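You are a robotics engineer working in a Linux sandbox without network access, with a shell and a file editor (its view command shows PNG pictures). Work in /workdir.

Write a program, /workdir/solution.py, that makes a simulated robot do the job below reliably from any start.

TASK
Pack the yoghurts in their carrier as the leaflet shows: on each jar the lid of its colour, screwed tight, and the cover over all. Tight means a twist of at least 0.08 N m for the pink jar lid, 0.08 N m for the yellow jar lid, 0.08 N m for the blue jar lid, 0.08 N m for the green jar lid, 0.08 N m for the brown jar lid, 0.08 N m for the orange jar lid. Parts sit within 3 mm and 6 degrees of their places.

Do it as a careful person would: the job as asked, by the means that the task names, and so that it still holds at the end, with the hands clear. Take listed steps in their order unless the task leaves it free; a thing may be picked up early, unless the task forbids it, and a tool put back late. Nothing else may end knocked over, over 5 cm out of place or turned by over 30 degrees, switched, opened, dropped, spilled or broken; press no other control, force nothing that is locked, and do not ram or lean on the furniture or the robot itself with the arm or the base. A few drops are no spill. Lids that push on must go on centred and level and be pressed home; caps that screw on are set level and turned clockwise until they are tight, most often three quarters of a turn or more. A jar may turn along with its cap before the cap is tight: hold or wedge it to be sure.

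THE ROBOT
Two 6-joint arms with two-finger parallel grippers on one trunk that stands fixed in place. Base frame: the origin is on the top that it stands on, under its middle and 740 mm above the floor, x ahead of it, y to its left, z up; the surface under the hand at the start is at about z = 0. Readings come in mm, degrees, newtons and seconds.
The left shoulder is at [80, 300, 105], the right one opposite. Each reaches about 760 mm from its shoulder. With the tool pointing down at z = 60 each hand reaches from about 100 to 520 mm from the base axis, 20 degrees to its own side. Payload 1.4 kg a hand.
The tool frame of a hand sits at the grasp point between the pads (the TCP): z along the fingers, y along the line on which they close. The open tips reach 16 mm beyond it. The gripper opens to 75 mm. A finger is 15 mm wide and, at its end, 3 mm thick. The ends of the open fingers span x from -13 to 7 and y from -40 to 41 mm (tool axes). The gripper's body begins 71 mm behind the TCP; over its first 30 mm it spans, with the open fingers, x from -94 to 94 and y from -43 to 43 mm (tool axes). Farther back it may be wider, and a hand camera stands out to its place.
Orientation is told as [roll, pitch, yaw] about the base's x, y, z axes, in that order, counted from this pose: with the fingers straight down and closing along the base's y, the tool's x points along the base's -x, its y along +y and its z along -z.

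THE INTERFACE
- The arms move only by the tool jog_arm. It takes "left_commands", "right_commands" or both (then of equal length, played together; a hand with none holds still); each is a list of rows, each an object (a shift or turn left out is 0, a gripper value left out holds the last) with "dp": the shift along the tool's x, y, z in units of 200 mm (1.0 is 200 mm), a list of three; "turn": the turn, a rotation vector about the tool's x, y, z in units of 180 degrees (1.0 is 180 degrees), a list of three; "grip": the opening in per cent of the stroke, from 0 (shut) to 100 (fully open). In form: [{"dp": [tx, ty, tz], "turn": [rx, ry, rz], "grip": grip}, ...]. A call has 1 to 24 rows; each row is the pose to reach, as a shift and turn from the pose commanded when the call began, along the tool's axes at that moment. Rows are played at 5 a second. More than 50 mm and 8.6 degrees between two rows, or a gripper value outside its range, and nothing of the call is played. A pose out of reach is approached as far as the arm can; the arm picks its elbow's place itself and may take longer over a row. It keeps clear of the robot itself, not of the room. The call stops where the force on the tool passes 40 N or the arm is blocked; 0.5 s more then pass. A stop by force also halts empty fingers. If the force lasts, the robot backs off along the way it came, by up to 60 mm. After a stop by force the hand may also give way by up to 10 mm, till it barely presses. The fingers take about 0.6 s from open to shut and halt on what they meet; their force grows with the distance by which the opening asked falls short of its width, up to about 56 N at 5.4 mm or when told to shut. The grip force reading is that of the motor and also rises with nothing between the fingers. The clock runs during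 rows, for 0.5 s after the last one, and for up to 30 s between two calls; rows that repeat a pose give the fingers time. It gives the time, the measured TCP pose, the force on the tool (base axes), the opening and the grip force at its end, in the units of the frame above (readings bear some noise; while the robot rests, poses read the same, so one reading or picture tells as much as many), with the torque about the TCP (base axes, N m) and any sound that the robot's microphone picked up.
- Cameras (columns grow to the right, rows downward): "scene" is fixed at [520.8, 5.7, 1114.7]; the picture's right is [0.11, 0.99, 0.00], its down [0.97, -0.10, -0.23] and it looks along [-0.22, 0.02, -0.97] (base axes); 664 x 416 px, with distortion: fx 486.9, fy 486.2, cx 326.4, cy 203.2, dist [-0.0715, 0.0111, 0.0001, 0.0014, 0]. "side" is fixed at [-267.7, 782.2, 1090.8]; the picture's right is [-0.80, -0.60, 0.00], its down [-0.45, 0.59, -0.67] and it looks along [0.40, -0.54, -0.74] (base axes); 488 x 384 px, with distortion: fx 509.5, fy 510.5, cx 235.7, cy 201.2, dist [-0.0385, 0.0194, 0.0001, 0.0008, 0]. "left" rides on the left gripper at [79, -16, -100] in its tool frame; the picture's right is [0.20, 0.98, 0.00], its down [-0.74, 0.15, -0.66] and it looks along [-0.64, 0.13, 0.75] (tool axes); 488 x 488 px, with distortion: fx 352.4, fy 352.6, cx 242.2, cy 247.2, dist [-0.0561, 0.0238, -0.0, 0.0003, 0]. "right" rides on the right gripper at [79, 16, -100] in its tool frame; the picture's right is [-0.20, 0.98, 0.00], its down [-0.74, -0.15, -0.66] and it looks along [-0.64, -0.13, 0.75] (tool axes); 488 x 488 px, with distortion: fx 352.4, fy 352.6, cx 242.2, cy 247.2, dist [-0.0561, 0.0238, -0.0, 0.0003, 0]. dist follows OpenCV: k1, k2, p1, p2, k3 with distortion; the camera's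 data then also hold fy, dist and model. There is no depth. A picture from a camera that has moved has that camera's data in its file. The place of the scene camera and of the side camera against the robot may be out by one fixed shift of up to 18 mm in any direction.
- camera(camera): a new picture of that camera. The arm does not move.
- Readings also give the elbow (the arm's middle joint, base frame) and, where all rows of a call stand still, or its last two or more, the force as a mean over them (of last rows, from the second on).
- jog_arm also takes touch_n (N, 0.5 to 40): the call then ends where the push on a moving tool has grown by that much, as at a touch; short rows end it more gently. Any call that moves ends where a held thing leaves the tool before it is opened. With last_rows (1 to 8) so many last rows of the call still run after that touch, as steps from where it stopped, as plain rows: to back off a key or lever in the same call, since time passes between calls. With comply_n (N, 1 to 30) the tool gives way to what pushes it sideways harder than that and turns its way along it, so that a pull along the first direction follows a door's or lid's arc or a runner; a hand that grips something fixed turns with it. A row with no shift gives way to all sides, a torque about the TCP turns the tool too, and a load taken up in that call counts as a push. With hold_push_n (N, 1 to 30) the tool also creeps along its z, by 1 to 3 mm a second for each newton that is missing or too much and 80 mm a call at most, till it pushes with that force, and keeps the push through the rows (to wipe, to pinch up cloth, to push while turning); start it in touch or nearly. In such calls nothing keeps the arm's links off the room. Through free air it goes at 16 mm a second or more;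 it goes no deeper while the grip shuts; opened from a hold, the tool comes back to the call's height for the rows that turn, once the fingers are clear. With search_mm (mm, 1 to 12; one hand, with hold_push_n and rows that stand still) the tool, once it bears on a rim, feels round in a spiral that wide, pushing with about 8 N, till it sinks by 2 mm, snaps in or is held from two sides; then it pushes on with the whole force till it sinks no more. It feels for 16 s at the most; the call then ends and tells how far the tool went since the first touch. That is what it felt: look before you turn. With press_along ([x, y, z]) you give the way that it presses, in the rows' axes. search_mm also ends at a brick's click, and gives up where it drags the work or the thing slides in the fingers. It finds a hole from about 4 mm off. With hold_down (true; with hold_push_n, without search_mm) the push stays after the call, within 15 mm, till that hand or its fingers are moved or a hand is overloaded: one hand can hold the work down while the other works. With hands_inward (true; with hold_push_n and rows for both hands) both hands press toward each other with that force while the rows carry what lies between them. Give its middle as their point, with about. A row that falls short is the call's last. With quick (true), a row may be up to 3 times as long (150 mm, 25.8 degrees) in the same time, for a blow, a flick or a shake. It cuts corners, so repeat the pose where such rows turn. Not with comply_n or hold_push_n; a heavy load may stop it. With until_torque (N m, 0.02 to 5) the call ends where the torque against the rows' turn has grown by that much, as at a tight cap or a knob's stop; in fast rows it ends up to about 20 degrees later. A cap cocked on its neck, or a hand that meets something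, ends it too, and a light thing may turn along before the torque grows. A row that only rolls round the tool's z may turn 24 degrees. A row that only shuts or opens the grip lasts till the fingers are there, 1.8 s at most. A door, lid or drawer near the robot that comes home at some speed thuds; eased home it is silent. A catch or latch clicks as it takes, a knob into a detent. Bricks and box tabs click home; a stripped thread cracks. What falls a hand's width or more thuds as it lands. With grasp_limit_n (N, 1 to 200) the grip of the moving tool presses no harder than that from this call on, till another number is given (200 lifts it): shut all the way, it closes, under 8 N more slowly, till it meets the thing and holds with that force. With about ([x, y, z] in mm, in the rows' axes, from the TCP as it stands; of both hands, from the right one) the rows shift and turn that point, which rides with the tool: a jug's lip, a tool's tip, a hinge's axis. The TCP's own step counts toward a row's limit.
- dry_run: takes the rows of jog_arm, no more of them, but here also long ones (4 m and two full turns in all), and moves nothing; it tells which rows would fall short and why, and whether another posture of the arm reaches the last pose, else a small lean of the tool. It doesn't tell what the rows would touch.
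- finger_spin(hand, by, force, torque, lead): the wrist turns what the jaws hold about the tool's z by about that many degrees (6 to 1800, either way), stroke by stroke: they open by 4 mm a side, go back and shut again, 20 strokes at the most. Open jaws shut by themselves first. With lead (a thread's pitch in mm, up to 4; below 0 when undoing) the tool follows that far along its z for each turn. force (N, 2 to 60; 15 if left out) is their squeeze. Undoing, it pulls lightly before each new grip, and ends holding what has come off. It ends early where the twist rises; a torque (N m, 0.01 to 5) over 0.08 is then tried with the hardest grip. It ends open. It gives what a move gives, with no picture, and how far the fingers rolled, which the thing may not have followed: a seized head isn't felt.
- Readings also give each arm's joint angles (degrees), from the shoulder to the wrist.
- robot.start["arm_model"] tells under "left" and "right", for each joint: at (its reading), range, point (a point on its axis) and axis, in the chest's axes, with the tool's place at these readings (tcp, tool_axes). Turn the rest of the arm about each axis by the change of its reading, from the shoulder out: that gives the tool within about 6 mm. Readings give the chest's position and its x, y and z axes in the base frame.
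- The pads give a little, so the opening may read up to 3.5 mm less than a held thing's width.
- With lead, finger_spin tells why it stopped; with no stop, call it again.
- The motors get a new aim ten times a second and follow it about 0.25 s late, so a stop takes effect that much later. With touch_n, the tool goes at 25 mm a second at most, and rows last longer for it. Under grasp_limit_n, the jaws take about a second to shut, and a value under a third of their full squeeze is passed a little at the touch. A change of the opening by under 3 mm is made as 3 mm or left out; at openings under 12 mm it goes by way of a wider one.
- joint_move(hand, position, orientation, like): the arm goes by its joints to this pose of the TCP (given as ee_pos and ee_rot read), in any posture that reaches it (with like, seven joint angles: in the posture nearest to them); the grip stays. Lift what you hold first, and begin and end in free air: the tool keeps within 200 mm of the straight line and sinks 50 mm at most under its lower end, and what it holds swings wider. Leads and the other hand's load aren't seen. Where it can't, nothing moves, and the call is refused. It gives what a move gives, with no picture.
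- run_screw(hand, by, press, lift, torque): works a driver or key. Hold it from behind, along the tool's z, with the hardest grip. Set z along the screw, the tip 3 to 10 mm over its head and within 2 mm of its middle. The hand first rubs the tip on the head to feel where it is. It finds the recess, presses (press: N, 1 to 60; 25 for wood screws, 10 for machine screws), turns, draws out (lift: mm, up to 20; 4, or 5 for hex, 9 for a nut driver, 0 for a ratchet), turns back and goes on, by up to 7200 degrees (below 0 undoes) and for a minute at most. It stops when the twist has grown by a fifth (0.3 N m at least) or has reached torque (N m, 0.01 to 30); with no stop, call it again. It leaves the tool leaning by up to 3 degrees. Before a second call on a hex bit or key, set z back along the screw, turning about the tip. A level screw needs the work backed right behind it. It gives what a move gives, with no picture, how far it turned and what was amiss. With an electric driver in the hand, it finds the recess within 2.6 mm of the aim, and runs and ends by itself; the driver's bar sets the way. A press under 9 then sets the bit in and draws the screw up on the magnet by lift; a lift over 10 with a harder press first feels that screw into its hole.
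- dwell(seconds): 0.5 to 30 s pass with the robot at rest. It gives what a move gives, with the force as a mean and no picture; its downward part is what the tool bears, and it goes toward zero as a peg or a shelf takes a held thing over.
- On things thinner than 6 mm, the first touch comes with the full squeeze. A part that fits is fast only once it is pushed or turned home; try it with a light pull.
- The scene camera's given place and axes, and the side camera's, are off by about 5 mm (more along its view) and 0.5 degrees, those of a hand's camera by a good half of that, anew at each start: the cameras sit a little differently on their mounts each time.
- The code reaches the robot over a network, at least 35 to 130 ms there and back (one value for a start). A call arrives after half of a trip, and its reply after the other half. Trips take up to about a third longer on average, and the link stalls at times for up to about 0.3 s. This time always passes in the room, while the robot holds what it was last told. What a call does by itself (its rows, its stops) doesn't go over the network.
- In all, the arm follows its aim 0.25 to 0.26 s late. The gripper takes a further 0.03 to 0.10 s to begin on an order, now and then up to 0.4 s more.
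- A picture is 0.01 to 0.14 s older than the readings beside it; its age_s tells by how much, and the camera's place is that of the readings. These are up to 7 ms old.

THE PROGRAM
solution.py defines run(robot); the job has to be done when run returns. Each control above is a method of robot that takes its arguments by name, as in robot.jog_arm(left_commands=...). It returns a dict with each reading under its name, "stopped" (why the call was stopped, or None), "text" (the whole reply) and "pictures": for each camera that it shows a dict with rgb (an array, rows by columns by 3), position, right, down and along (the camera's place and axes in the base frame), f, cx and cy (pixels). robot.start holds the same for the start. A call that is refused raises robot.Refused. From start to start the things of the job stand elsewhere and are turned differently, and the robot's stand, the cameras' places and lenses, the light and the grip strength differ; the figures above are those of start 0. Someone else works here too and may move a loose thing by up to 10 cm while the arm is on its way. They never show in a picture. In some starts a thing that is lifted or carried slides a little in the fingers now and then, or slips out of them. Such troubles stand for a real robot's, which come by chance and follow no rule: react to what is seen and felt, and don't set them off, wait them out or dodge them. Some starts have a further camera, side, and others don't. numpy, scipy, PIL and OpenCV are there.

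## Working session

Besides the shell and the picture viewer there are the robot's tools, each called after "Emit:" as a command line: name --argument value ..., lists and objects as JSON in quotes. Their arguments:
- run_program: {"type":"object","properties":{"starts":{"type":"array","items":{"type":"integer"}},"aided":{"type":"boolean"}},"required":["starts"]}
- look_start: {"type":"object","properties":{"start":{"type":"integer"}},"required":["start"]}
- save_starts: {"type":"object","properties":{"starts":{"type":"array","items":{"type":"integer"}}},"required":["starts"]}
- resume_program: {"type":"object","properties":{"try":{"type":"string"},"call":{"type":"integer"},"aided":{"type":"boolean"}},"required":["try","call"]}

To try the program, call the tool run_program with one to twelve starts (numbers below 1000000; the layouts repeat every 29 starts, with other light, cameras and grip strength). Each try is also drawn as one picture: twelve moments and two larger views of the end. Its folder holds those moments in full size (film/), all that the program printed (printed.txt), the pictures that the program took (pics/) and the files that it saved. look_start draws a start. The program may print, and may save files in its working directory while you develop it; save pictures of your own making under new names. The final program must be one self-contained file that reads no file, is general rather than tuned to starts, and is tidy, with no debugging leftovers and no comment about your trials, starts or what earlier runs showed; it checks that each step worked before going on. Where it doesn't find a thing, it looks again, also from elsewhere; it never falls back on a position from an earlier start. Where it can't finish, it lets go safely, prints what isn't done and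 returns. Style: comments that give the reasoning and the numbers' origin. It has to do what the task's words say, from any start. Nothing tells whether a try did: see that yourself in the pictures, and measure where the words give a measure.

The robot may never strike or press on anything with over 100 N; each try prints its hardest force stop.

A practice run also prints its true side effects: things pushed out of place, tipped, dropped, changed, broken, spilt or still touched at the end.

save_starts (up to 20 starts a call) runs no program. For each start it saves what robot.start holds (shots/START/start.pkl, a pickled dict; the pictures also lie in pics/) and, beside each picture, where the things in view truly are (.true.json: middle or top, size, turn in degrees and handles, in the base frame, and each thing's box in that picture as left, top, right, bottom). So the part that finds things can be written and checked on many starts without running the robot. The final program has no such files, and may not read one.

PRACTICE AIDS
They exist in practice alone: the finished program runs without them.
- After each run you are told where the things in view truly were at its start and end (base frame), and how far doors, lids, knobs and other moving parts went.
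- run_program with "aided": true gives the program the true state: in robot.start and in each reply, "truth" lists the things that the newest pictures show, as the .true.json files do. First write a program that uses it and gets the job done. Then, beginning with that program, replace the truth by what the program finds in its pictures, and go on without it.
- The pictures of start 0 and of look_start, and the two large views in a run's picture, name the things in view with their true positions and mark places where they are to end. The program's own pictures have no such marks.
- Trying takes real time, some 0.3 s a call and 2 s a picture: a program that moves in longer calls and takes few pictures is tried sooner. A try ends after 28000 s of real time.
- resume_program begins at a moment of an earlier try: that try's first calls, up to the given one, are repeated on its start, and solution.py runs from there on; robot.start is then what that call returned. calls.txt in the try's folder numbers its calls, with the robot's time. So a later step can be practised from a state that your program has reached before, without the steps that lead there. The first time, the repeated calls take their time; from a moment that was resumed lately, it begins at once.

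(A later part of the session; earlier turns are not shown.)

```bash
cd /workdir && cat src/60_plan.py src/70_look.py
```

```text
# ---------------------------------------------------------------- choosing grasps and regrasps

STANDOFF = 55.                                  # a hand comes and goes along its fingers, from and to this far back
LID_TIGHT, LID_LOOSE = 32.5, 37.                # the height of a lid's middle over its jar's, as measured
JAR_SEAT = POCKET_FLOOR + JAR_HALF[2]
REGRASP = 2.                                    # what setting a thing down and taking it anew costs
MAKESHIFT = REGRASP + 2.                        # and so with a grasp that is askew or shallow


def by_the_tips(pitch, depth):
    """Tool poses, pitched about the closing line, that have the origin between the pads and the tips' lowest
    corner so far below it."""
    angle = np.radians(pitch)
    return turn(1, pitch) @ pose(DOWN) @ shift(-1.5, 0, (depth - 5.5 * abs(np.sin(angle))) / np.cos(angle) - 16)


class Grasps:
    """The ways to hold a kind of thing: tool poses in its frame, each of which may be turned by its period."""

    def __init__(self, poses, costs, opening, force):
        self.poses, self.costs, self.opening, self.force = poses, costs, opening, force


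def jar_grasps():
    """By two flat sides, at any pitch. High up the fingers clear the carrier; near the middle the weight twists
    least. The camera should see the band from the side."""
    pitch, height = combinations(np.arange(-135, 136, 15), (16, 4))
    poses = shift(z=height) @ turn(1, pitch) @ pose(DOWN)
    sideways = abs(unit(carry(poses, np.array([[79., 0, -100]]))[:, 0] - BAND_Z * UP)[:, 0])
    costs = 1.5 * crowding(sideways, .55) + np.sin(np.radians(pitch)) ** 2 * (.6 + height / 50)
    return Grasps(poses, costs, 68., 30.)


def lid_grasps():
    pitch = np.arange(-60, 41, 10)
    return Grasps(by_the_tips(pitch, 5.5), (pitch / 45) ** 2, 66., 15.)


def cover_grasps():
    """Across the bar or along it, pitched no more than leaves the camera and the fingers over the cover's top."""
    pitch, yaw = combinations(np.arange(-42, 31, 6), (0, 90))
    return Grasps(COVER_BAR.at @ turn(2, yaw) @ by_the_tips(pitch, 7.5), (pitch / 45) ** 2 + yaw / 200, 75., 30.)


def makeshift_jar_grasps():
    """Askew to its sides, over its corners, anywhere along it or by the tips only: the pads' friction holds it."""
    roll, skew, pitch, height, back = combinations(np.arange(-30, 46, 15), np.arange(-24, 25, 12),
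                                                   np.arange(-150, 151, 15), (16, 4, -10, -22), (0, 9))
    poses = shift(z=height) @ turn(2, roll) @ turn(0, skew) @ turn(1, pitch) @ pose(DOWN) @ shift(z=-back)
    play = gaps(place_balls(poses, hand_balls(1, FULL_OPENING)), SHAPES['jar']).min(1)
    costs = (2 * crowding(play, 12) + (skew / 24) ** 2 + .5 * abs(np.sin(np.radians(2 * roll))) +
             (height / 30) ** 2 + back / 12)
    return Grasps(poses[play > 4], costs[play > 4], FULL_OPENING, 30.)


def makeshift_lid_grasps():
    """Askew by less than the 18 degrees of its diagonal, over which it would flip."""
    skew, pitch = combinations(np.arange(-12, 13, 6), np.arange(-70, 71, 10))
    return Grasps(turn(0, skew) @ by_the_tips(pitch, 5.5), (pitch / 50) ** 2 + (skew / 12) ** 2, 66., 15.)


GRASPS = {'jar': jar_grasps(), 'lid': lid_grasps(), 'cover': cover_grasps()}
MAKESHIFTS = {'jar': makeshift_jar_grasps(), 'lid': makeshift_lid_grasps(), 'cover': GRASPS['cover']}


def opening_for(thing, grip):
    return (GRASPS if thing.askew(grip) < 5 else MAKESHIFTS)[thing.kind].opening


def seat_of(thing):
    """Where a thing belongs, in the carrier's frame."""
    if thing.kind == 'cover':
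        return shift(z=LEDGE + COVER_HALF[2])
    return shift(*POCKETS[thing.colour], JAR_SEAT + (LID_TIGHT if thing.kind == 'lid' else 0))


def variants(thing, places, grasps):
    """Tool poses by place, grasp and turn of the thing."""
    turns = turn(2, np.arange(0, 360, PERIODS[thing.kind]))
    return places[:, None, None] @ (turns @ grasps[:, None])


# How high over its seat each kind is lined up: a centimetre over the carrier, the jar's mouth or the lids.
HOVER = {'jar': 41., 'lid': 22., 'cover': 68.}
BACKING_OUT = (0, 0), (0, 25), (0, STANDOFF)


def way_costs(room, arm, thing, tools, stations, opening):
    """How awkward each tool pose is, with the stations (so far up, so far back) on the way to it; inf if it won't do."""
    flat = tools.reshape(-1, 4, 4)
    costs, alive = np.zeros(len(flat)), np.flatnonzero(flat[:, 2, 2] < -.45)
    for up, back in stations:
        q = arm.solve(shift(z=up) @ flat[alive] @ shift(z=-back))
        gap = room.clearance(arm, q, opening, ignore=[thing], grasping=True)
        costs[alive] = np.maximum(costs[alive], 3 * crowding(gap, 14) + 1.5 * crowding(arm.slack(q), 9))
        alive = alive[gap > 1.5]
    result = np.full(len(flat), np.inf)
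    result[alive] = costs[alive]
    return result.reshape(tools.shape[:-2])


def stroke_steps(costs):
    """For each turn of a lid's grasp, by how many further steps it can be turned clockwise."""
    ahead = np.array([np.roll(costs, k, -1) < 2 for k in range(1, 13)])
    return np.cumprod(ahead, 0).sum(0)


def seat_costs(room, arm, thing, seat, grasps):
    """Costs by grasp and turn of packing a thing. A lid must be turned by a sixth at least before it is let go,
    and fingers that slant a lot hold too little of it."""
    tools = variants(thing, seat[None], grasps)[0]
    hover = HOVER[thing.kind]
    costs = way_costs(room, arm, thing, tools, (*BACKING_OUT, (hover / 2, 0), (hover + 4, 0)),
                      62. if thing.kind == 'jar' else GRASPS[thing.kind].opening)
    if thing.kind == 'lid':
        steps = stroke_steps(way_costs(room, arm, thing, tools, BACKING_OUT, GRASPS['lid'].opening))
        costs += np.where(steps >= 4, 2 * crowding(steps, 10), np.inf)
        costs += 3 * (np.maximum(180 - tilt(tools) - 38, 0) / 12) ** 2
    return costs


def free_places(room, thing):
    """Poses in which the thing could rest on the board or the table, at a number of well spread spots."""
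    spots = np.array(combinations(np.arange(165., 520, 12.5), np.arange(-380., 381, 12.5), [0.])).T
    spots = spots[np.all([norm((spots - arm.base)[:, :2]) > 190 for arm in room.arms], 0)]
    spots[:, 2], to_rim = room.floor_under(spots)
    others = room.fixtures() + [prism for other in room.things if other is not thing and other.at is not None
                                for prism in other.prisms()]
    radius = {'jar': 46, 'lid': 26, 'cover': 75}[thing.kind]
    space = np.min([prism.distance(spots + 8 * UP) for prism in others], 0) - radius
    good = (space > 15) & (to_rim > radius) & ((spots[:, 2] > 0) | (thing.kind != 'cover'))
    spots, worth, chosen = spots[good], np.minimum(space[good], 70), []
    while len(chosen) < 22 and worth.max(initial=0) > 0:
        chosen.append(spots[np.argmax(worth)])
        worth[norm(spots - chosen[-1]) < 55] = 0
    if thing.kind == 'jar':
        rests = np.r_[shift(z=JAR_HALF[2]) @ turn(2, np.arange(0, 90, 18)),
                      shift(z=JAR_HALF[0]) @ turn(2, np.arange(0, 360, 24)) @ turn(1, 90),
                      shift(z=JAR_HALF[2]) @ turn(2, [0, 45]) @ turn(1, 180)]
    else:
        rests = shift(z=[LID_HALF]) if thing.kind == 'lid' else shift(z=COVER_HALF[2]) @ turn(2, np.arange(0, 180, 15))
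    places = (pose(p=np.reshape(chosen, (-1, 1, 3))) @ rests).reshape(-1, 4, 4)
    return places[gaps(place_balls(places, BALLS[thing.kind]), others).min(1, initial=AMPLE) > 12]


class Plan:
    """The cheapest way for a thing to its seat, by up to two stops on the table. A jar that lies or leans has to be
    stood up in steps, and what one arm can take only the other may be able to pack.

    Without a seat, the thing only has to get away from a place. After a setback, chance shuffles the costs."""

    def __init__(self, room, thing, seat, setbacks=0, away_from=(0, 0, 1000)):
        self.room, self.thing, self.seat, self.away_from = room, thing, seat, away_from
        self.grasps = GRASPS[thing.kind]
        self.random, self.doubt = np.random.default_rng(setbacks), min(.6 * setbacks, 3)
        self.places = self.values = self.by_stop = None
        self.direct = np.full((len(room.arms), len(self.grasps.poses)), np.inf)
        if seat is not None:
            self.direct = np.array([seat_costs(room, arm, thing, seat, self.grasps.poses).min(-1) for arm in room.arms])

    def costs(self, arm, places, grasps, opening):
        return way_costs(self.room, arm, self.thing, variants(self.thing, places, grasps), BACKING_OUT, opening)

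    def shuffled(self, costs):
        return costs + self.doubt * self.random.random(costs.shape)

    def weigh_stops(self):
        """What remains to be paid after each possible stop, and for each arm and grasp by way of the best one."""
        if self.places is None:
            self.places = free_places(self.room, self.thing)
            costs = np.array([self.costs(arm, self.places, self.grasps.poses, self.grasps.opening).min(-1)
                              for arm in self.room.arms])
            onward = self.direct
            for _ in range(2):
                if self.seat is None:
                    onward = 8 * crowding(norm(self.places[:, :3, 3] - self.away_from), 300)[:, None]
                    self.values = (costs + onward).min((0, 2))
                else:
                    self.values = (costs + (onward + self.grasps.costs)[:, None]).min((0, 2)) + REGRASP
                self.values += 2 * REGRASP * (tilt(self.places) > 135)      # on its head only for want of a choice
                self.by_stop = (costs + self.values[:, None]).min(1, initial=np.inf)
                onward = np.minimum(self.direct, self.by_stop)

    def stop_costs(self, arm, grip):
        """Costs by stop and turn for a thing in this grip. A stop that leads nowhere still beats none."""
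        self.weigh_stops()
        costs = self.costs(arm, self.places, inv(grip)[None], opening_for(self.thing, grip))[:, 0]
        return costs + np.minimum(self.values, 50)[:, None]

    def costs_here(self, grasps):
        """Costs by arm, grasp and turn of taking the thing where it lies."""
        costs = [self.costs(arm, self.thing.at[None], grasps.poses, grasps.opening)[0] for arm in self.room.arms]
        return np.array(costs) + grasps.costs[:, None]

    def cheapest(self, costs, grasps):
        """The few cheapest choices: cost, arm and grasp."""
        costs = self.shuffled(costs)
        order = np.unravel_index(np.argsort(costs, None)[:min(np.isfinite(costs).sum(), 15)], costs.shape)
        return [(costs[k, grasp, turned], self.room.arms[k], turn(2, PERIODS[self.thing.kind] * turned) @ grasps.poses[grasp])
                for k, grasp, turned in zip(*order)]

    def pick(self):
        """The arm and its grasp, or None."""
        here = self.costs_here(self.grasps)
        total = here + self.direct[..., None]
        if total.min() > here.min() + REGRASP + .5:
            self.weigh_stops()
            total = here + np.minimum(self.direct, self.by_stop)[..., None]
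        choices = self.cheapest(total, self.grasps)
        if total.min() + self.doubt > MAKESHIFT + 1:
            makeshifts = MAKESHIFTS[self.thing.kind]
            choices += [(cost + MAKESHIFT - REGRASP + self.stop_costs(arm, inv(grasp)).min(initial=np.inf), arm, grasp)
                        for cost, arm, grasp in self.cheapest(self.costs_here(makeshifts), makeshifts)]
        for cost, arm, grasp in sorted(choices, key=lambda choice: choice[0]):
            if np.isfinite(cost) and (norm(self.thing.at[:2, 3] - arm.base[:2]) > 260 or arm.would_go(
                    self.thing.at @ grasp @ shift(z=[-STANDOFF, -25, 3]), opening_for(self.thing, inv(grasp)))):
                return arm, grasp
        return None

    def best_stop(self, arm):
        """The cost and the pose of the best stop for the held thing. If it has swung so far in the fingers that it
        can't be set down flat anywhere, it is set on an edge, from which it settles."""
        for swing in 0, 12, -12, 24, -24:
            grip = pose(p=arm.grip[:3, 3]) @ turn(1, swing) @ pose(arm.grip[:3, :3])
            costs = self.shuffled(self.stop_costs(arm, grip))
            if np.isfinite(costs).any():
                stop, turned = np.unravel_index(np.argmin(costs), costs.shape)
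                at = self.places[stop] @ turn(2, PERIODS[self.thing.kind] * turned) @ inv(grip) @ arm.grip
                edge = SHAPES[self.thing.kind][0].half[0] * abs(np.sin(np.radians(swing)))
                return costs.min() + abs(swing), shift(z=edge) @ at
        return np.inf, None

    def place(self, arm, may_pack=True):
        """Whether the held thing goes to its seat, and the pose that it is to get, which is None if there is none."""
        cost, at = np.inf, None
        if may_pack and self.seat is not None:
            costs = self.shuffled(seat_costs(self.room, arm, self.thing, self.seat, inv(arm.grip)[None])[0])
            cost, at = costs.min(), self.seat @ turn(2, PERIODS[self.thing.kind] * np.argmin(costs))
        if cost > REGRASP + .5 + self.doubt:
            stop_cost, stop = self.best_stop(arm)
            if stop_cost <= cost:
                return False, stop
        return True, at


# ---------------------------------------------------------------- moving about and looking

class Observer:
    """Moves the arms through free air and keeps the room up to date with what their cameras see."""

    def __init__(self, robot):
        self.link, self.room = Link(robot), Room()
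        self.arms = self.room.arms = [Arm(self.link, 'left'), Arm(self.link, 'right')]
        self.carrier, self.cover = Thing('carrier'), Thing('cover')
        self.jars = {colour: Thing('jar', colour) for colour in POCKETS}
        self.lids = {colour: Thing('lid', colour) for colour in POCKETS}
        self.room.things = [self.carrier, self.cover, *self.jars.values(), *self.lids.values()]
        self.lens = {}                          # for each arm a view that stands for any taken with open fingers
        self.sightings, self.watched_from = [], []

    def free_arms(self):
        return [arm for arm in self.arms if not arm.held]

    def shoot(self, arm):
        picture = self.link.call('camera', camera=arm.name)['pictures'][arm.name]
        blockers = [prism for other in self.arms for prism in (other.trunk(other.q) if other is arm else other.prisms(other.q))]
        view = View(arm, picture, blockers)
        self.notice(view)
        return view

    def travel(self, arm, q, opening=None):
        """Takes an arm to these joint angles, after the other one has made way."""
        for other in self.arms:
            if other is not arm:
                self.park(other)
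        self.move(arm, q, opening)

    def move(self, arm, q, opening=None):
        if np.isnan(q).any():
            raise Trouble(f'a pose is out of the {arm.name} arm\'s reach')
        path = route(self.room, arm, arm.clamp(q), max(arm.width, opening or 0))
        if path is None:
            raise Trouble(f'the {arm.name} arm has no free way')
        arm.follow(path[1:], 30. if arm.held else 40., opening)
        arm.find_aim()

    def park(self, arm):
        if not arm.parked and not arm.has_cover:
            self.move(arm, PARKED)

    def viewpoints(self, arm, targets, distances):
        """Joint angles from which the arm can safely look at one of the targets, with a cost for each."""
        q = arm.solve(np.concatenate([sweet_poses(arm, target, distances) for target in targets]))
        q = q[arm.slack(q) > 1]
        q = q[altitude(arm, q) > SAFE_HEIGHT]
        gap = self.room.clearance(arm, q, FULL_OPENING)
        return q[gap > 14], (crowding(gap, AMPLE) + .3 * crowding(arm.slack(q), 8))[gap > 14]

    def in_sight(self, arm, q, points, ignore=()):
        """For each row of joint angles and each point: whether it would show, and the way from it to the camera."""
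        lens = self.lens[arm]
        tool, shoulder, elbow = skeleton(arm.base, q)[:3]
        camera = tool @ lens.eye
        roomy = lens.cached('roomy', lambda: cv2.erode(lens.free, np.ones((21, 21))))
        shows = sample(roomy, lens.pixels(carry(inv(camera), points))) > .5
        way = camera[:, None, :3, 3] - points
        row, point = np.nonzero(shows)
        steps = np.minimum([20, 40, 65, 95, 130, 170, 220, 280], norm(way[row, point])[:, None])
        probes = points[point, None] + unit(way[row, point])[:, None] * steps[..., None]
        offset, upper = probes - shoulder[row, None], unit(elbow - shoulder)[row, None]
        along = np.clip((offset * upper).sum(-1, keepdims=True), 0, UPPER_ARM)
        balls = np.concatenate([probes, np.zeros(probes.shape[:-1] + (1,))], -1)
        clear = gaps(balls, self.room.obstacles(arm, ignore) + arm.pedestal()) > 6
        shows[row, point] = (clear & (norm(offset - along * upper) > 55)).all(1)
        return shows, way

    def look_from(self, arm, q, cost):
        """A view from the cheapest of these joint angles that the arm can get to."""
        for k in np.argsort(cost)[:4]:
            try:
                self.travel(arm, q[k], FULL_OPENING)
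            except Trouble as trouble:
                print(trouble)
                continue
            return self.shoot(arm)
        return None

    def wake(self):
        """The hands start just over the things, so they first rise."""
        for arm in self.arms:
            self.lens[arm] = self.shoot(arm)
            arm.follow([arm.q + [0, -14, 0, 0, 0, 0]], opening=FULL_OPENING)
            arm.find_aim()

    def note_carrier(self, view, search=True):
        at = see_carrier(view, self.carrier.at, search=search) if view else None
        if at is not None:
            self.sightings.append((view, inv(view.at) @ at))
            self.carrier.at = at
        return at is not None

    def recalibrate(self, views=()):
        self.carrier.at = calibrate(self.arms, self.sightings)
        for arm in self.arms:
            arm.landmark = self.carrier.at
        for view in (*self.lens.values(), *views):
            view.update()

    def find_carrier(self, arm):
        for x, y in (360, 30), (470, 60), (340, -130), (340, 190), (240, 20), (480, -150), (480, 220):
            q, cost = self.viewpoints(arm, [(x, y, 48)], (320, 380))
            slant = angle_between(arm.forward(q)[:, :3, 3] - (x, y, 48), UP)
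            if self.note_carrier(self.look_from(arm, q, cost + (slant / 25) ** 2 + (norm(q - arm.q) / 150) ** 2)):
                return True
        return False

    def calibrate_on_carrier(self):
        """Views of the carrier with the wrist turned every way tell the joints' offsets from the camera's."""
        views = []
        for arm in self.arms:
            if self.carrier.at is None and not self.find_carrier(arm):
                continue
            for lean, roll, distance, slant in ((0, 0, 300, 36), (0, 85, 230, 24), (35, 30, 220, 45),
                                                (0, 0, 220, 60), (-35, -30, 220, 45), (0, -85, 230, 24)):
                top = carry(self.carrier.at, CARRIER_TOP * UP[None])
                q, cost = self.viewpoints(arm, top, (200, 230, 260, 300, 360))
                way = (arm.forward(q) @ told_eye(arm.side))[:, :3, 3] - top
                cost += (((q[:, 4] - lean) / 14) ** 2 + ((q[:, 5] - roll) / 30) ** 2 +
                         ((norm(way) - distance) / 60) ** 2 + ((angle_between(way, UP) - slant) / 20) ** 2)
                views.append(self.look_from(arm, q, cost))
                if not self.note_carrier(views[-1]):
                    self.find_carrier(arm)
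        if len(self.sightings) < 4:
            raise Trouble('the carrier was not found')
        views = [view for view in views if view]
        self.recalibrate(views)
        return views

    def sweep(self, cells, looks=1.6, earlier=()):
        """Takes a few views in which each of the cells shows about so many times, and yields them one by one."""
        def worth(arm, q):
            shows, way = self.in_sight(arm, q, cells)
            slant = np.interp(angle_between(way, UP), (10, 28, 48, 68), (.4, 1, 1, 0))      # bands show from the side
            return shows * np.minimum(1, 340 / norm(way)) ** 2 * slant

        need = np.full(len(cells), looks)
        for view in earlier:
            need -= .5 * worth(view.arm, (view.q_read + view.arm.offsets)[None])[0]
        random, pool = np.random.default_rng(len(self.sightings) + int(self.link.readings['time'])), []
        for arm in self.free_arms():
            own = cells[norm((cells - arm.base)[:, :2]) < 620]
            if len(own):
                targets = own[random.permutation(len(own))[:40]]
                q, cost = self.viewpoints(arm, targets, (220, 290, 350, 410))
                picked = random.permutation(len(q))[:900]
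                pool += zip([arm] * len(picked), q[picked], 1 / (1 + .3 * cost[picked]), worth(arm, q[picked]))
        chosen = []
        while pool and len(chosen) < 20:
            need = np.maximum(need, 0)
            gains = [share * (np.minimum(seen, need) * need).sum() for _, _, share, seen in pool]
            if max(gains) < min(2.5, .1 * len(cells)):
                break
            chosen.append(pool.pop(int(np.argmax(gains))))
            need -= chosen[-1][3]
        for arm in sorted(self.arms, key=lambda a: -abs(a.q - PARKED).max()):
            todo = [q for owner, q, _, _ in chosen if owner is arm]
            while todo:
                q = todo.pop(int(np.argmin([norm(q - arm.q) for q in todo])))
                view = self.look_from(arm, q[None], [0])
                if view:
                    yield view

    def table_cells(self):
        x, y = combinations(np.arange(90, 601, 42.5), np.arange(-420, 461, 40))
        return np.c_[x, y, np.full(len(x), 25.)]
```

```bash
cd /workdir && cat src/80_pack.py
```

```text
# ---------------------------------------------------------------- doing the job

RIM = {'jar': 30., 'lid': 10.5, 'cover': 10.}   # how high over its seat each kind stands if it misses the opening
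ENTRY = {'jar': 18., 'lid': 0., 'cover': -4.}   # the height first aimed at: the soft arm then pushes with 5 N at most
STUCK = {'jar': 25., 'lid': 7.5, 'cover': 4.}   # a lid that has gone over the neck rests on the thread, at 4.5
TIGHTENING = .15                                # N m; the task asks for 0.08, and the reading is rough
THREAD = 455.                                   # as measured, a lid gets tight after so many degrees
STROKE = np.arange(3.75, 180, 7.5)              # the turns of a stroke's rows; the first step also takes up the lag
EMPTY = 6.                                      # fingers closer than this hold nothing


def thread_height(lid):
    return max(1 - lid.turned / THREAD, 0) * (LID_LOOSE - LID_TIGHT)


def succeeds(step, *arguments):
    """A fit to a useless picture can also fail in the arithmetic, and that is a setback like any other."""
    try:
        step(*arguments)
    except (Trouble, ArithmeticError, LookupError, ValueError, cv2.error) as trouble:
        print(trouble)
        return False
    return True


class Packer(Tracker):
    """Brings each thing to its seat, looking before every step and checking after it."""

    def seat(self, thing):
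        return self.carrier.at @ seat_of(thing)

    def height(self, arm):
        """How high over its seat the held thing is."""
        return (inv(self.seat(arm.held)) @ arm.tool @ arm.grip)[2, 3]

    def is_seated(self, thing, at):
        """A jar that is not home is off by a centimetre or more, and one on its head shows its band that much too
        low. If the cover is not home, a corner of it stands that much too high."""
        off = inv(self.seat(thing)) @ at
        if thing is self.cover:
            return norm(off[:2, 3]) < 7 and off[2, 3] + abs(off[2, :2]) @ COVER_HALF[:2] < 6
        return norm(off[:2, 3]) < 8 and abs(off[2, 3]) < 6 and tilt(off) < 8

    def check_surroundings(self, place):
        for thing in self.room.things:
            if thing.doubted and thing.at is not None and min(p.distance(place) for p in thing.prisms()) < 170:
                raise Trouble(f'the {thing.name} is not where it was')

    def check_carrier(self, view):
        if not self.track_carrier(view):
            self.carrier.doubt()
        if self.carrier.doubted:
            raise Trouble('the carrier is not where it was')

    def holder(self, thing):
        return next((arm for arm in self.arms if arm.held is thing), None)

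    def check_hold(self, arm, squarely=True):
        """A thing that was taken askew, or has slid to its neck, can still be carried and set down."""
        thing = arm.held
        if arm.width < EMPTY:
            raise Trouble(f'the {thing.name} is not in the hand')
        if not arm.holds_squarely and squarely:
            raise Trouble(f'the {thing.name} is not held squarely')
        if arm.holds_squarely and thing.askew(arm.grip) > 4:
            arm.grip = thing.squared(arm.grip)

    def release(self, arm, opening):
        thing, at = arm.held, arm.tool @ arm.grip
        arm.set_opening(opening)
        arm.held, thing.at = None, at

    def shut(self, arm, thing):
        grip = inv(arm.tool) @ thing.at
        arm.set_opening(0, grasp_limit_n=GRASPS[thing.kind].force)
        arm.held, arm.grip, thing.at = thing, shift(y=-grip[1, 3]) @ grip, None         # shutting has centred it
        if not arm.holds_squarely and (thing.askew(grip) < 5 or arm.width < 44):
            self.release(arm, opening_for(thing, grip))
            thing.doubted = thing.seat is None
            raise Trouble(f'the fingers did not shut on the {thing.name} as they should')
        self.check_hold(arm, False)

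    def grasp(self, arm, thing, grasp):
        """Takes the hand from the standoff to its grasp and shuts it there."""
        tool = thing.at @ grasp
        if np.isinf(way_costs(self.room, arm, thing, tool[None], BACKING_OUT[:2], opening_for(thing, inv(grasp)))[0]):
            raise Trouble(f'the way to the {thing.name} is not free')
        arm.steer(tool)
        self.shut(arm, thing)

    def take(self, arm, thing, grasp, views):
        self.travel(arm, arm.solve(thing.at @ grasp @ shift(z=-STANDOFF)), opening_for(thing, inv(grasp)))
        for leeway in 10, 5:
            before, views = thing.at, views + [self.shoot(arm)]
            if not self.track(thing, views) or norm((thing.at - before)[:3, 3]) > leeway:
                thing.doubt()
            self.check_surroundings(before[:3, 3])
            arm.steer(thing.at @ grasp @ shift(z=-30), 4)
        self.grasp(arm, thing, grasp)
        if thing is self.cover:
            arm.nudge(z=50, step=8)
        else:
            arm.nudge(z=12, step=6)
            arm.straight(arm.forward(arm.q_aim) @ shift(z=12 - STANDOFF))
        view = self.look_at_load(arm)
        if view and thing.kind == 'jar':
            arm.grip = inv(view.tool) @ self.weigh_mouth(thing, view.tool @ arm.grip, [view])

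    def look_at_load(self, arm):
        """Gives the view, if it shows the held lid or jar well."""
        self.check_hold(arm, False)
        view = None if arm.has_cover else self.shoot(arm)
        return view if view and self.track_held(view) else None

    def let_go(self, arm, opening):
        """Eases the strain in the soft arm first, or the hand would jump as it opens."""
        arm.held.doubts = 0
        arm.straight(arm.tool)
        self.release(arm, opening)
        arm.straight(arm.tool @ shift(z=-STANDOFF))

    def set_down(self, arm, at):
        thing = arm.held
        self.travel(arm, arm.solve(shift(z=8) @ at @ inv(arm.grip) @ shift(z=10 - STANDOFF)))
        self.look_at_load(arm)
        self.check_surroundings(at[:3, 3])
        arm.steer(shift(z=14) @ at @ inv(arm.grip))
        arm.nudge(z=-24 if thing.kind == 'jar' else -20, step=5)        # a jar's weight has to leave the arm too
        self.let_go(arm, opening_for(thing, arm.grip))
        thing.at = at

    def watch_cover(self, holder, guess):
        """The cover fills the picture of the hand that holds it, so the other arm looks at it and the carrier,
        from another side in each attempt. Once the cover is down it hides the carrier."""
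        watcher = next(arm for arm in self.arms if arm is not holder)
        seat = self.seat(self.cover)[:3, 3]
        views = [] if watcher.parked else [self.shoot(watcher)]
        for _ in range(3):
            if not views:
                views = self.look_closely(seat + 15 * UP, self.cover, self.watched_from, watcher)
                self.watched_from += [view.at[:3, 3] for view in views]
            if views:
                if guess[2, 3] > seat[2] + 40:
                    self.check_carrier(views[0])
                at = self.track_cover(views.pop(), guess, holder.tool if holder.held else None)
                if at is not None:
                    return at
        raise Trouble('the cover was not seen over the carrier')

    def look_at_work(self, arm):
        """One picture shows both the held thing and the carrier, so that the errors of the arm that takes it cancel."""
        self.check_hold(arm)
        if arm.has_cover:
            arm.grip = inv(arm.tool) @ self.watch_cover(arm, arm.tool @ arm.grip)
        else:
            view = self.shoot(arm)
            self.track_held(view)
            self.check_carrier(view)

    def over_seat(self, arm, turned, height):
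        """The tool's pose when it holds its thing so high over the seat, and turned so far against it."""
        return self.seat(arm.held) @ shift(z=height) @ turn(2, turned) @ inv(arm.grip)

    def approach(self, arm, turned):
        """Brings the held thing over its seat, with a look at the carrier from a safe height first."""
        hover = HOVER[arm.held.kind]
        lookouts = raised(arm.solve(self.over_seat(arm, turned, hover)), np.arange(2, 24, 2))
        good = (altitude(arm, lookouts, arm.load()) > SAFE_HEIGHT + 4) & (arm.slack(lookouts) > 0)
        self.travel(arm, lookouts[np.argmax(good)])
        self.look_at_work(arm)
        self.move(arm, arm.solve(self.over_seat(arm, turned, hover)))
        self.line_up(arm, turned, hover)

    def line_up(self, arm, turned, height):
        """What is left after this is small enough to be put right on the way down."""
        for _ in range(3):
            arm.settle(self.over_seat(arm, turned, height))
            self.look_at_work(arm)
            off = untwist(inv(self.over_seat(arm, turned, height) @ arm.grip) @ arm.tool @ arm.grip)
            if norm(off[:2]) < 3 and norm(off[3:]) < 2:
                return

    def sink(self, arm, turned, height):
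        arm.glide([self.over_seat(arm, turned, z) for z in np.linspace(self.height(arm), height, 4)])

    def feel_round(self, arm):
        """Rubs the thing round on the rim. The circles are wide, as friction keeps it some 5 mm behind its aim."""
        share = np.arange(1, 49) / 48
        radius, way = 10 * np.sin(np.pi * share), 4 * 2 * np.pi * share
        middle = pose(p=(arm.tool @ arm.grip)[:3, 3])
        moves = shift(radius * np.cos(way), radius * np.sin(way)) @ turn(2, .25 * radius * np.sin(2.5 * way))
        q = arm.solve(middle @ moves @ inv(middle) @ arm.forward(arm.q_aim))
        if np.isfinite(q).all():
            arm.follow_rows(arm.clamp(q))

    def insert(self, arm, turned):
        thing = arm.held
        self.sink(arm, turned, ENTRY[thing.kind])
        if self.height(arm) > STUCK[thing.kind]:
            self.feel_round(arm)
        if self.height(arm) > STUCK[thing.kind] and not arm.has_cover:
            raise Trouble(f'the {thing.name} stands on the rim')

    def seat_jar(self, arm, turned):
        jar = arm.held
        self.insert(arm, turned)
        arm.nudge(z=-self.height(arm) - 6, step=5)
        if self.height(arm) > 5:                # it may have slid down in the fingers
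            self.look_at_work(arm)
        if self.height(arm) > 5:
            raise Trouble(f'the {jar.name} sticks in its pocket')
        self.let_go(arm, 62)
        view = self.shoot(arm)
        self.track_carrier(view)
        jar.at = self.seat(jar) @ turn(2, turned)
        if refit(jar, jar.at, [view], staying_near(jar.at, 1.5, 1), self.in_the_way(jar), (3, 2, 1))[1] < .4:
            jar.doubted = True
            raise Trouble(f'the {jar.name} is not seen in its pocket')
        jar.seat = seat_of(jar)

    def seat_cover(self, arm, turned):
        self.insert(arm, turned)
        self.look_at_work(arm)
        if not self.is_seated(self.cover, arm.tool @ arm.grip):
            self.feel_round(arm)
            self.look_at_work(arm)
        if not self.is_seated(self.cover, arm.tool @ arm.grip):
            raise Trouble('the cover is not down on the carrier')
        self.let_go(arm, FULL_OPENING)
        self.cover.at = self.watch_cover(arm, self.cover.at)
        if not self.is_seated(self.cover, self.cover.at):
            raise Trouble('the cover did not stay down')
        self.cover.seat = seat_of(self.cover)

    def arc(self, arm, lid, start, angles):
        """Joint angles that take the tool from a pose clockwise round a lid's axis, as far as there is room."""
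        seat = self.seat(lid)
        tools = seat @ turn(2, -angles) @ inv(seat) @ start
        q = arm.solve(tools)
        gap = self.room.clearance(arm, q, GRASPS['lid'].opening, ignore=[lid, self.jars[lid.colour]])
        return q[np.cumprod((gap > 0) & (arm.slack(arm.solve(tools @ shift(z=-STANDOFF))) > -1)) > 0]

    def stroke(self, arm):
        """The rows of a clockwise stroke. It aims 3 mm low, to push lightly and to follow the lid down its thread."""
        seat = self.seat(arm.held)
        start = inv(seat) @ arm.tool
        start[:3, 3] -= (*(start @ arm.grip)[:2, 3], 3)
        return self.arc(arm, arm.held, seat @ start, STROKE)

    def swing_back(self, arm):
        """Opens the fingers, goes back round the lid and takes it again."""
        lid, grasp = arm.held, inv(arm.grip)
        middle = inv(self.seat(lid)) @ arm.tool @ arm.grip
        expected = thread_height(lid)
        lid.at = self.seat(lid) @ shift(z=np.clip(middle[2, 3], expected - 2, expected + 2)) @ turn(2, heading(middle))
        q = self.arc(arm, lid, lid.at @ grasp, -STROKE[STROKE < 60 + max(THREAD - lid.turned, 0)])
        arm.held = None
        arm.set_opening(GRASPS['lid'].opening)
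        if len(q) < 4:
            raise Trouble(f'there is no room to turn the {lid.name}')
        lid.at = lid.at @ turn(2, STROKE[len(q) - 1])
        arm.follow_rows(q)
        arm.steer(lid.at @ grasp, 2.5)
        self.shut(arm, lid)

    def tighten(self, arm):
        """Turns the lid until it stalls twice in a row. The wrist's friction can feign one stop, and a lid that
        stalls well before the thread's end has to do so again in a fresh grip."""
        lid, stalls = arm.held, 0
        for _ in range(24):
            if len(self.stroke(arm)) < 4 or stalls > 1:
                self.swing_back(arm)
            q, before = self.stroke(arm), arm.tool
            if not len(q):
                break
            stopped = arm.play(q, until_torque=TIGHTENING)
            angle = wrap(-heading(arm.tool @ inv(before)) - 90, 360) + 90
            lid.turned += angle
            self.check_hold(arm)
            stalls = 0 if not stopped or 'torque' not in stopped else stalls + 1 if angle < 12 else 1
            if stalls > (1 if lid.turned > THREAD - 50 else 3):
                lid.tight = True
                return self.let_go(arm, GRASPS['lid'].opening)
            if lid.turned > 2 * THREAD:
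                lid.seat, lid.turned = None, 0.
                raise Trouble(f'the {lid.name} does not catch on its thread')
        raise Trouble(f'the {lid.name} does not get tight')

    def seat_lid(self, arm, turned):
        self.insert(arm, turned)
        arm.held.seat = seat_of(arm.held)
        self.tighten(arm)

    def regrip_lid(self, lid):
        """Takes a lid that is on its jar in the way that allows the longest stroke."""
        options, grasps = [], GRASPS['lid']
        for arm in self.arms:
            costs = way_costs(self.room, arm, lid, variants(lid, self.seat(lid)[None], grasps.poses)[0], BACKING_OUT,
                              grasps.opening)
            costs += grasps.costs[:, None] + 4 * crowding(stroke_steps(costs), 12) + arm.parked
            grasp, turned = np.unravel_index(np.argmin(costs), costs.shape)
            options.append((costs.min(), arm, variants(lid, pose()[None], grasps.poses)[0, grasp, turned]))
        _, arm, grasp = min(options, key=lambda option: option[0])
        self.travel(arm, arm.solve(self.seat(lid) @ grasp @ shift(z=-STANDOFF)), grasps.opening)
        self.check_carrier(self.shoot(arm))
        lid.at = self.seat(lid) @ shift(z=thread_height(lid))
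        self.grasp(arm, lid, grasp)
        return arm

    def fetch(self, plan):
        """Takes a thing from where it lies, after a look by the arm that is to take it and from another side."""
        thing = plan.thing
        arm, grasp = plan.pick() or (None, None)
        camera = [] if arm is None else [(thing.at @ grasp @ shift(z=-STANDOFF) @ told_eye(arm.side))[:3, 3]]
        views = self.locate(thing, arm, camera)
        choice = plan.pick()
        if choice is not None:
            self.take(choice[0], thing, choice[1], views)
        return choice and choice[0]

    def deliver(self, arm, plan, may_pack):
        thing, (packs, at) = arm.held, plan.place(arm, may_pack and arm.holds_squarely)
        if at is None:
            raise Trouble(f'there is no place for the {thing.name}')
        if not packs:
            return self.set_down(arm, at)
        turned = heading(inv(self.seat(thing)) @ at)
        self.approach(arm, turned)
        {'jar': self.seat_jar, 'lid': self.seat_lid, 'cover': self.seat_cover}[thing.kind](arm, turned)

    def make_room(self, thing, setbacks):
        """Sets aside a loose thing without which this one could be taken."""
        loose = [other for other in self.room.things if other not in (thing, self.carrier) and other.seat is None
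                 and other.at is not None and norm((other.at - thing.at)[:3, 3]) < 260]
        for other in sorted(loose, key=lambda other: norm((other.at - thing.at)[:3, 3])):
            at, other.at = other.at, None
            helps = Plan(self.room, thing, self.seat(thing)).pick()
            other.at = at
            plan = Plan(self.room, other, None, setbacks, thing.at[:3, 3])
            if helps and plan.pick() and self.fetch(plan):
                return self.deliver(self.holder(other), plan, False)
        raise Trouble(f'there is no way to take the {thing.name}')

    def empty_hands(self, setbacks, but=None):
        for arm in self.arms:
            if arm.held not in (None, but):
                self.deliver(arm, Plan(self.room, arm.held, None, setbacks), False)

    def back_off(self, arm):
        """After trouble the hand rises. It first lets go of a lid that is on its thread, which would take the jar
        along, and opens if it has lost its load."""
        thing = arm.held
        if thing and thing.seat is not None:
            self.release(arm, GRASPS[thing.kind].opening)
        elif thing:
            arm.set_opening(0, grasp_limit_n=GRASPS[thing.kind].force)
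            if arm.width < EMPTY:
                self.release(arm, 40)
                thing.at[2, 3], thing.doubted, thing.evidence = min(thing.at[2, 3], 60), True, 0.
        start, shares = arm.tool, np.array([.3, .6, 1])
        if altitude(arm, arm.q, arm.load()) < SAFE_HEIGHT:
            for up, back in ([(68, 0)] if arm.has_cover else []) + (
                    [(40, 0), (25, 20), (0, 40)] if arm.held else [(0, 45), (20, 25), (30, 0)]):
                q = arm.solve(shift(z=up * shares) @ start @ shift(z=-back * shares))
                if (arm.slack(q) > 0).all():
                    return arm.play(arm.rows_along([arm.q_aim, arm.solve(start), *q], 12))

    def persist(self, step, done, attempts):
        """Repeats a step, which is told the number of setbacks so far, until something is done."""
        setbacks = 0
        for _ in range(attempts):
            if not done() and not succeeds(step, setbacks):
                setbacks += 1
                for arm in self.arms:
                    succeeds(self.back_off, arm)

    def advance(self, thing, setbacks):
        """Does whatever comes next on a thing's way into the carrier."""
        self.review()
        self.empty_hands(setbacks, but=thing)
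        if thing.seat is not None:
            return self.tighten(self.regrip_lid(thing))
        arm = self.holder(thing)
        if not arm and thing.at is None:
            self.locate(thing)
        if not arm and thing.kind != 'lid' and self.is_seated(thing, thing.at):
            thing.seat = seat_of(thing)
            return
        plan = Plan(self.room, thing, self.seat(thing), setbacks)
        thing.misses = thing.misses + 1 if arm else 0
        arm = arm or self.fetch(plan)
        if not arm:
            return self.make_room(thing, setbacks)
        self.deliver(arm, plan, thing.misses < (6 if arm.has_cover else 3))        # then a fresh grip may help

    def pack(self, thing):
        self.persist(lambda setbacks: self.advance(thing, setbacks), lambda: thing.done, 14)
        self.carrier.doubts = 0

    def pack_all(self):
        """In the leaflet's order: the jars, their lids, the cover. What fails gets a second chance before the next
        stage, as it may be easier once its neighbours are gone."""
        for stage in self.jars, self.lids:
            for thing in 2 * list(stage.values()):
                if not thing.done and (stage is self.jars or self.jars[thing.colour].done):
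                    self.pack(thing)
        if all(lid.done for lid in self.lids.values()):
            self.pack(self.cover)

    def finish(self):
        """Leaves the hands empty and out of the way."""
        self.persist(self.empty_hands, lambda: len(self.free_arms()) == len(self.arms), 6)
        for arm in self.free_arms():
            self.persist(lambda _: self.park(arm), lambda: arm.parked, 3)


def run(robot):
    packer = Packer(robot)
    packer.persist(lambda _: packer.survey(), lambda: packer.room.board is not None, 2)
    if packer.room.board is not None:
        packer.pack_all()
    packer.finish()
    undone = [thing.name for thing in (*packer.jars.values(), *packer.lids.values(), packer.cover) if not thing.done]
    print('Not done: ' + ', '.join(undone) if undone else 'All is packed.')
```

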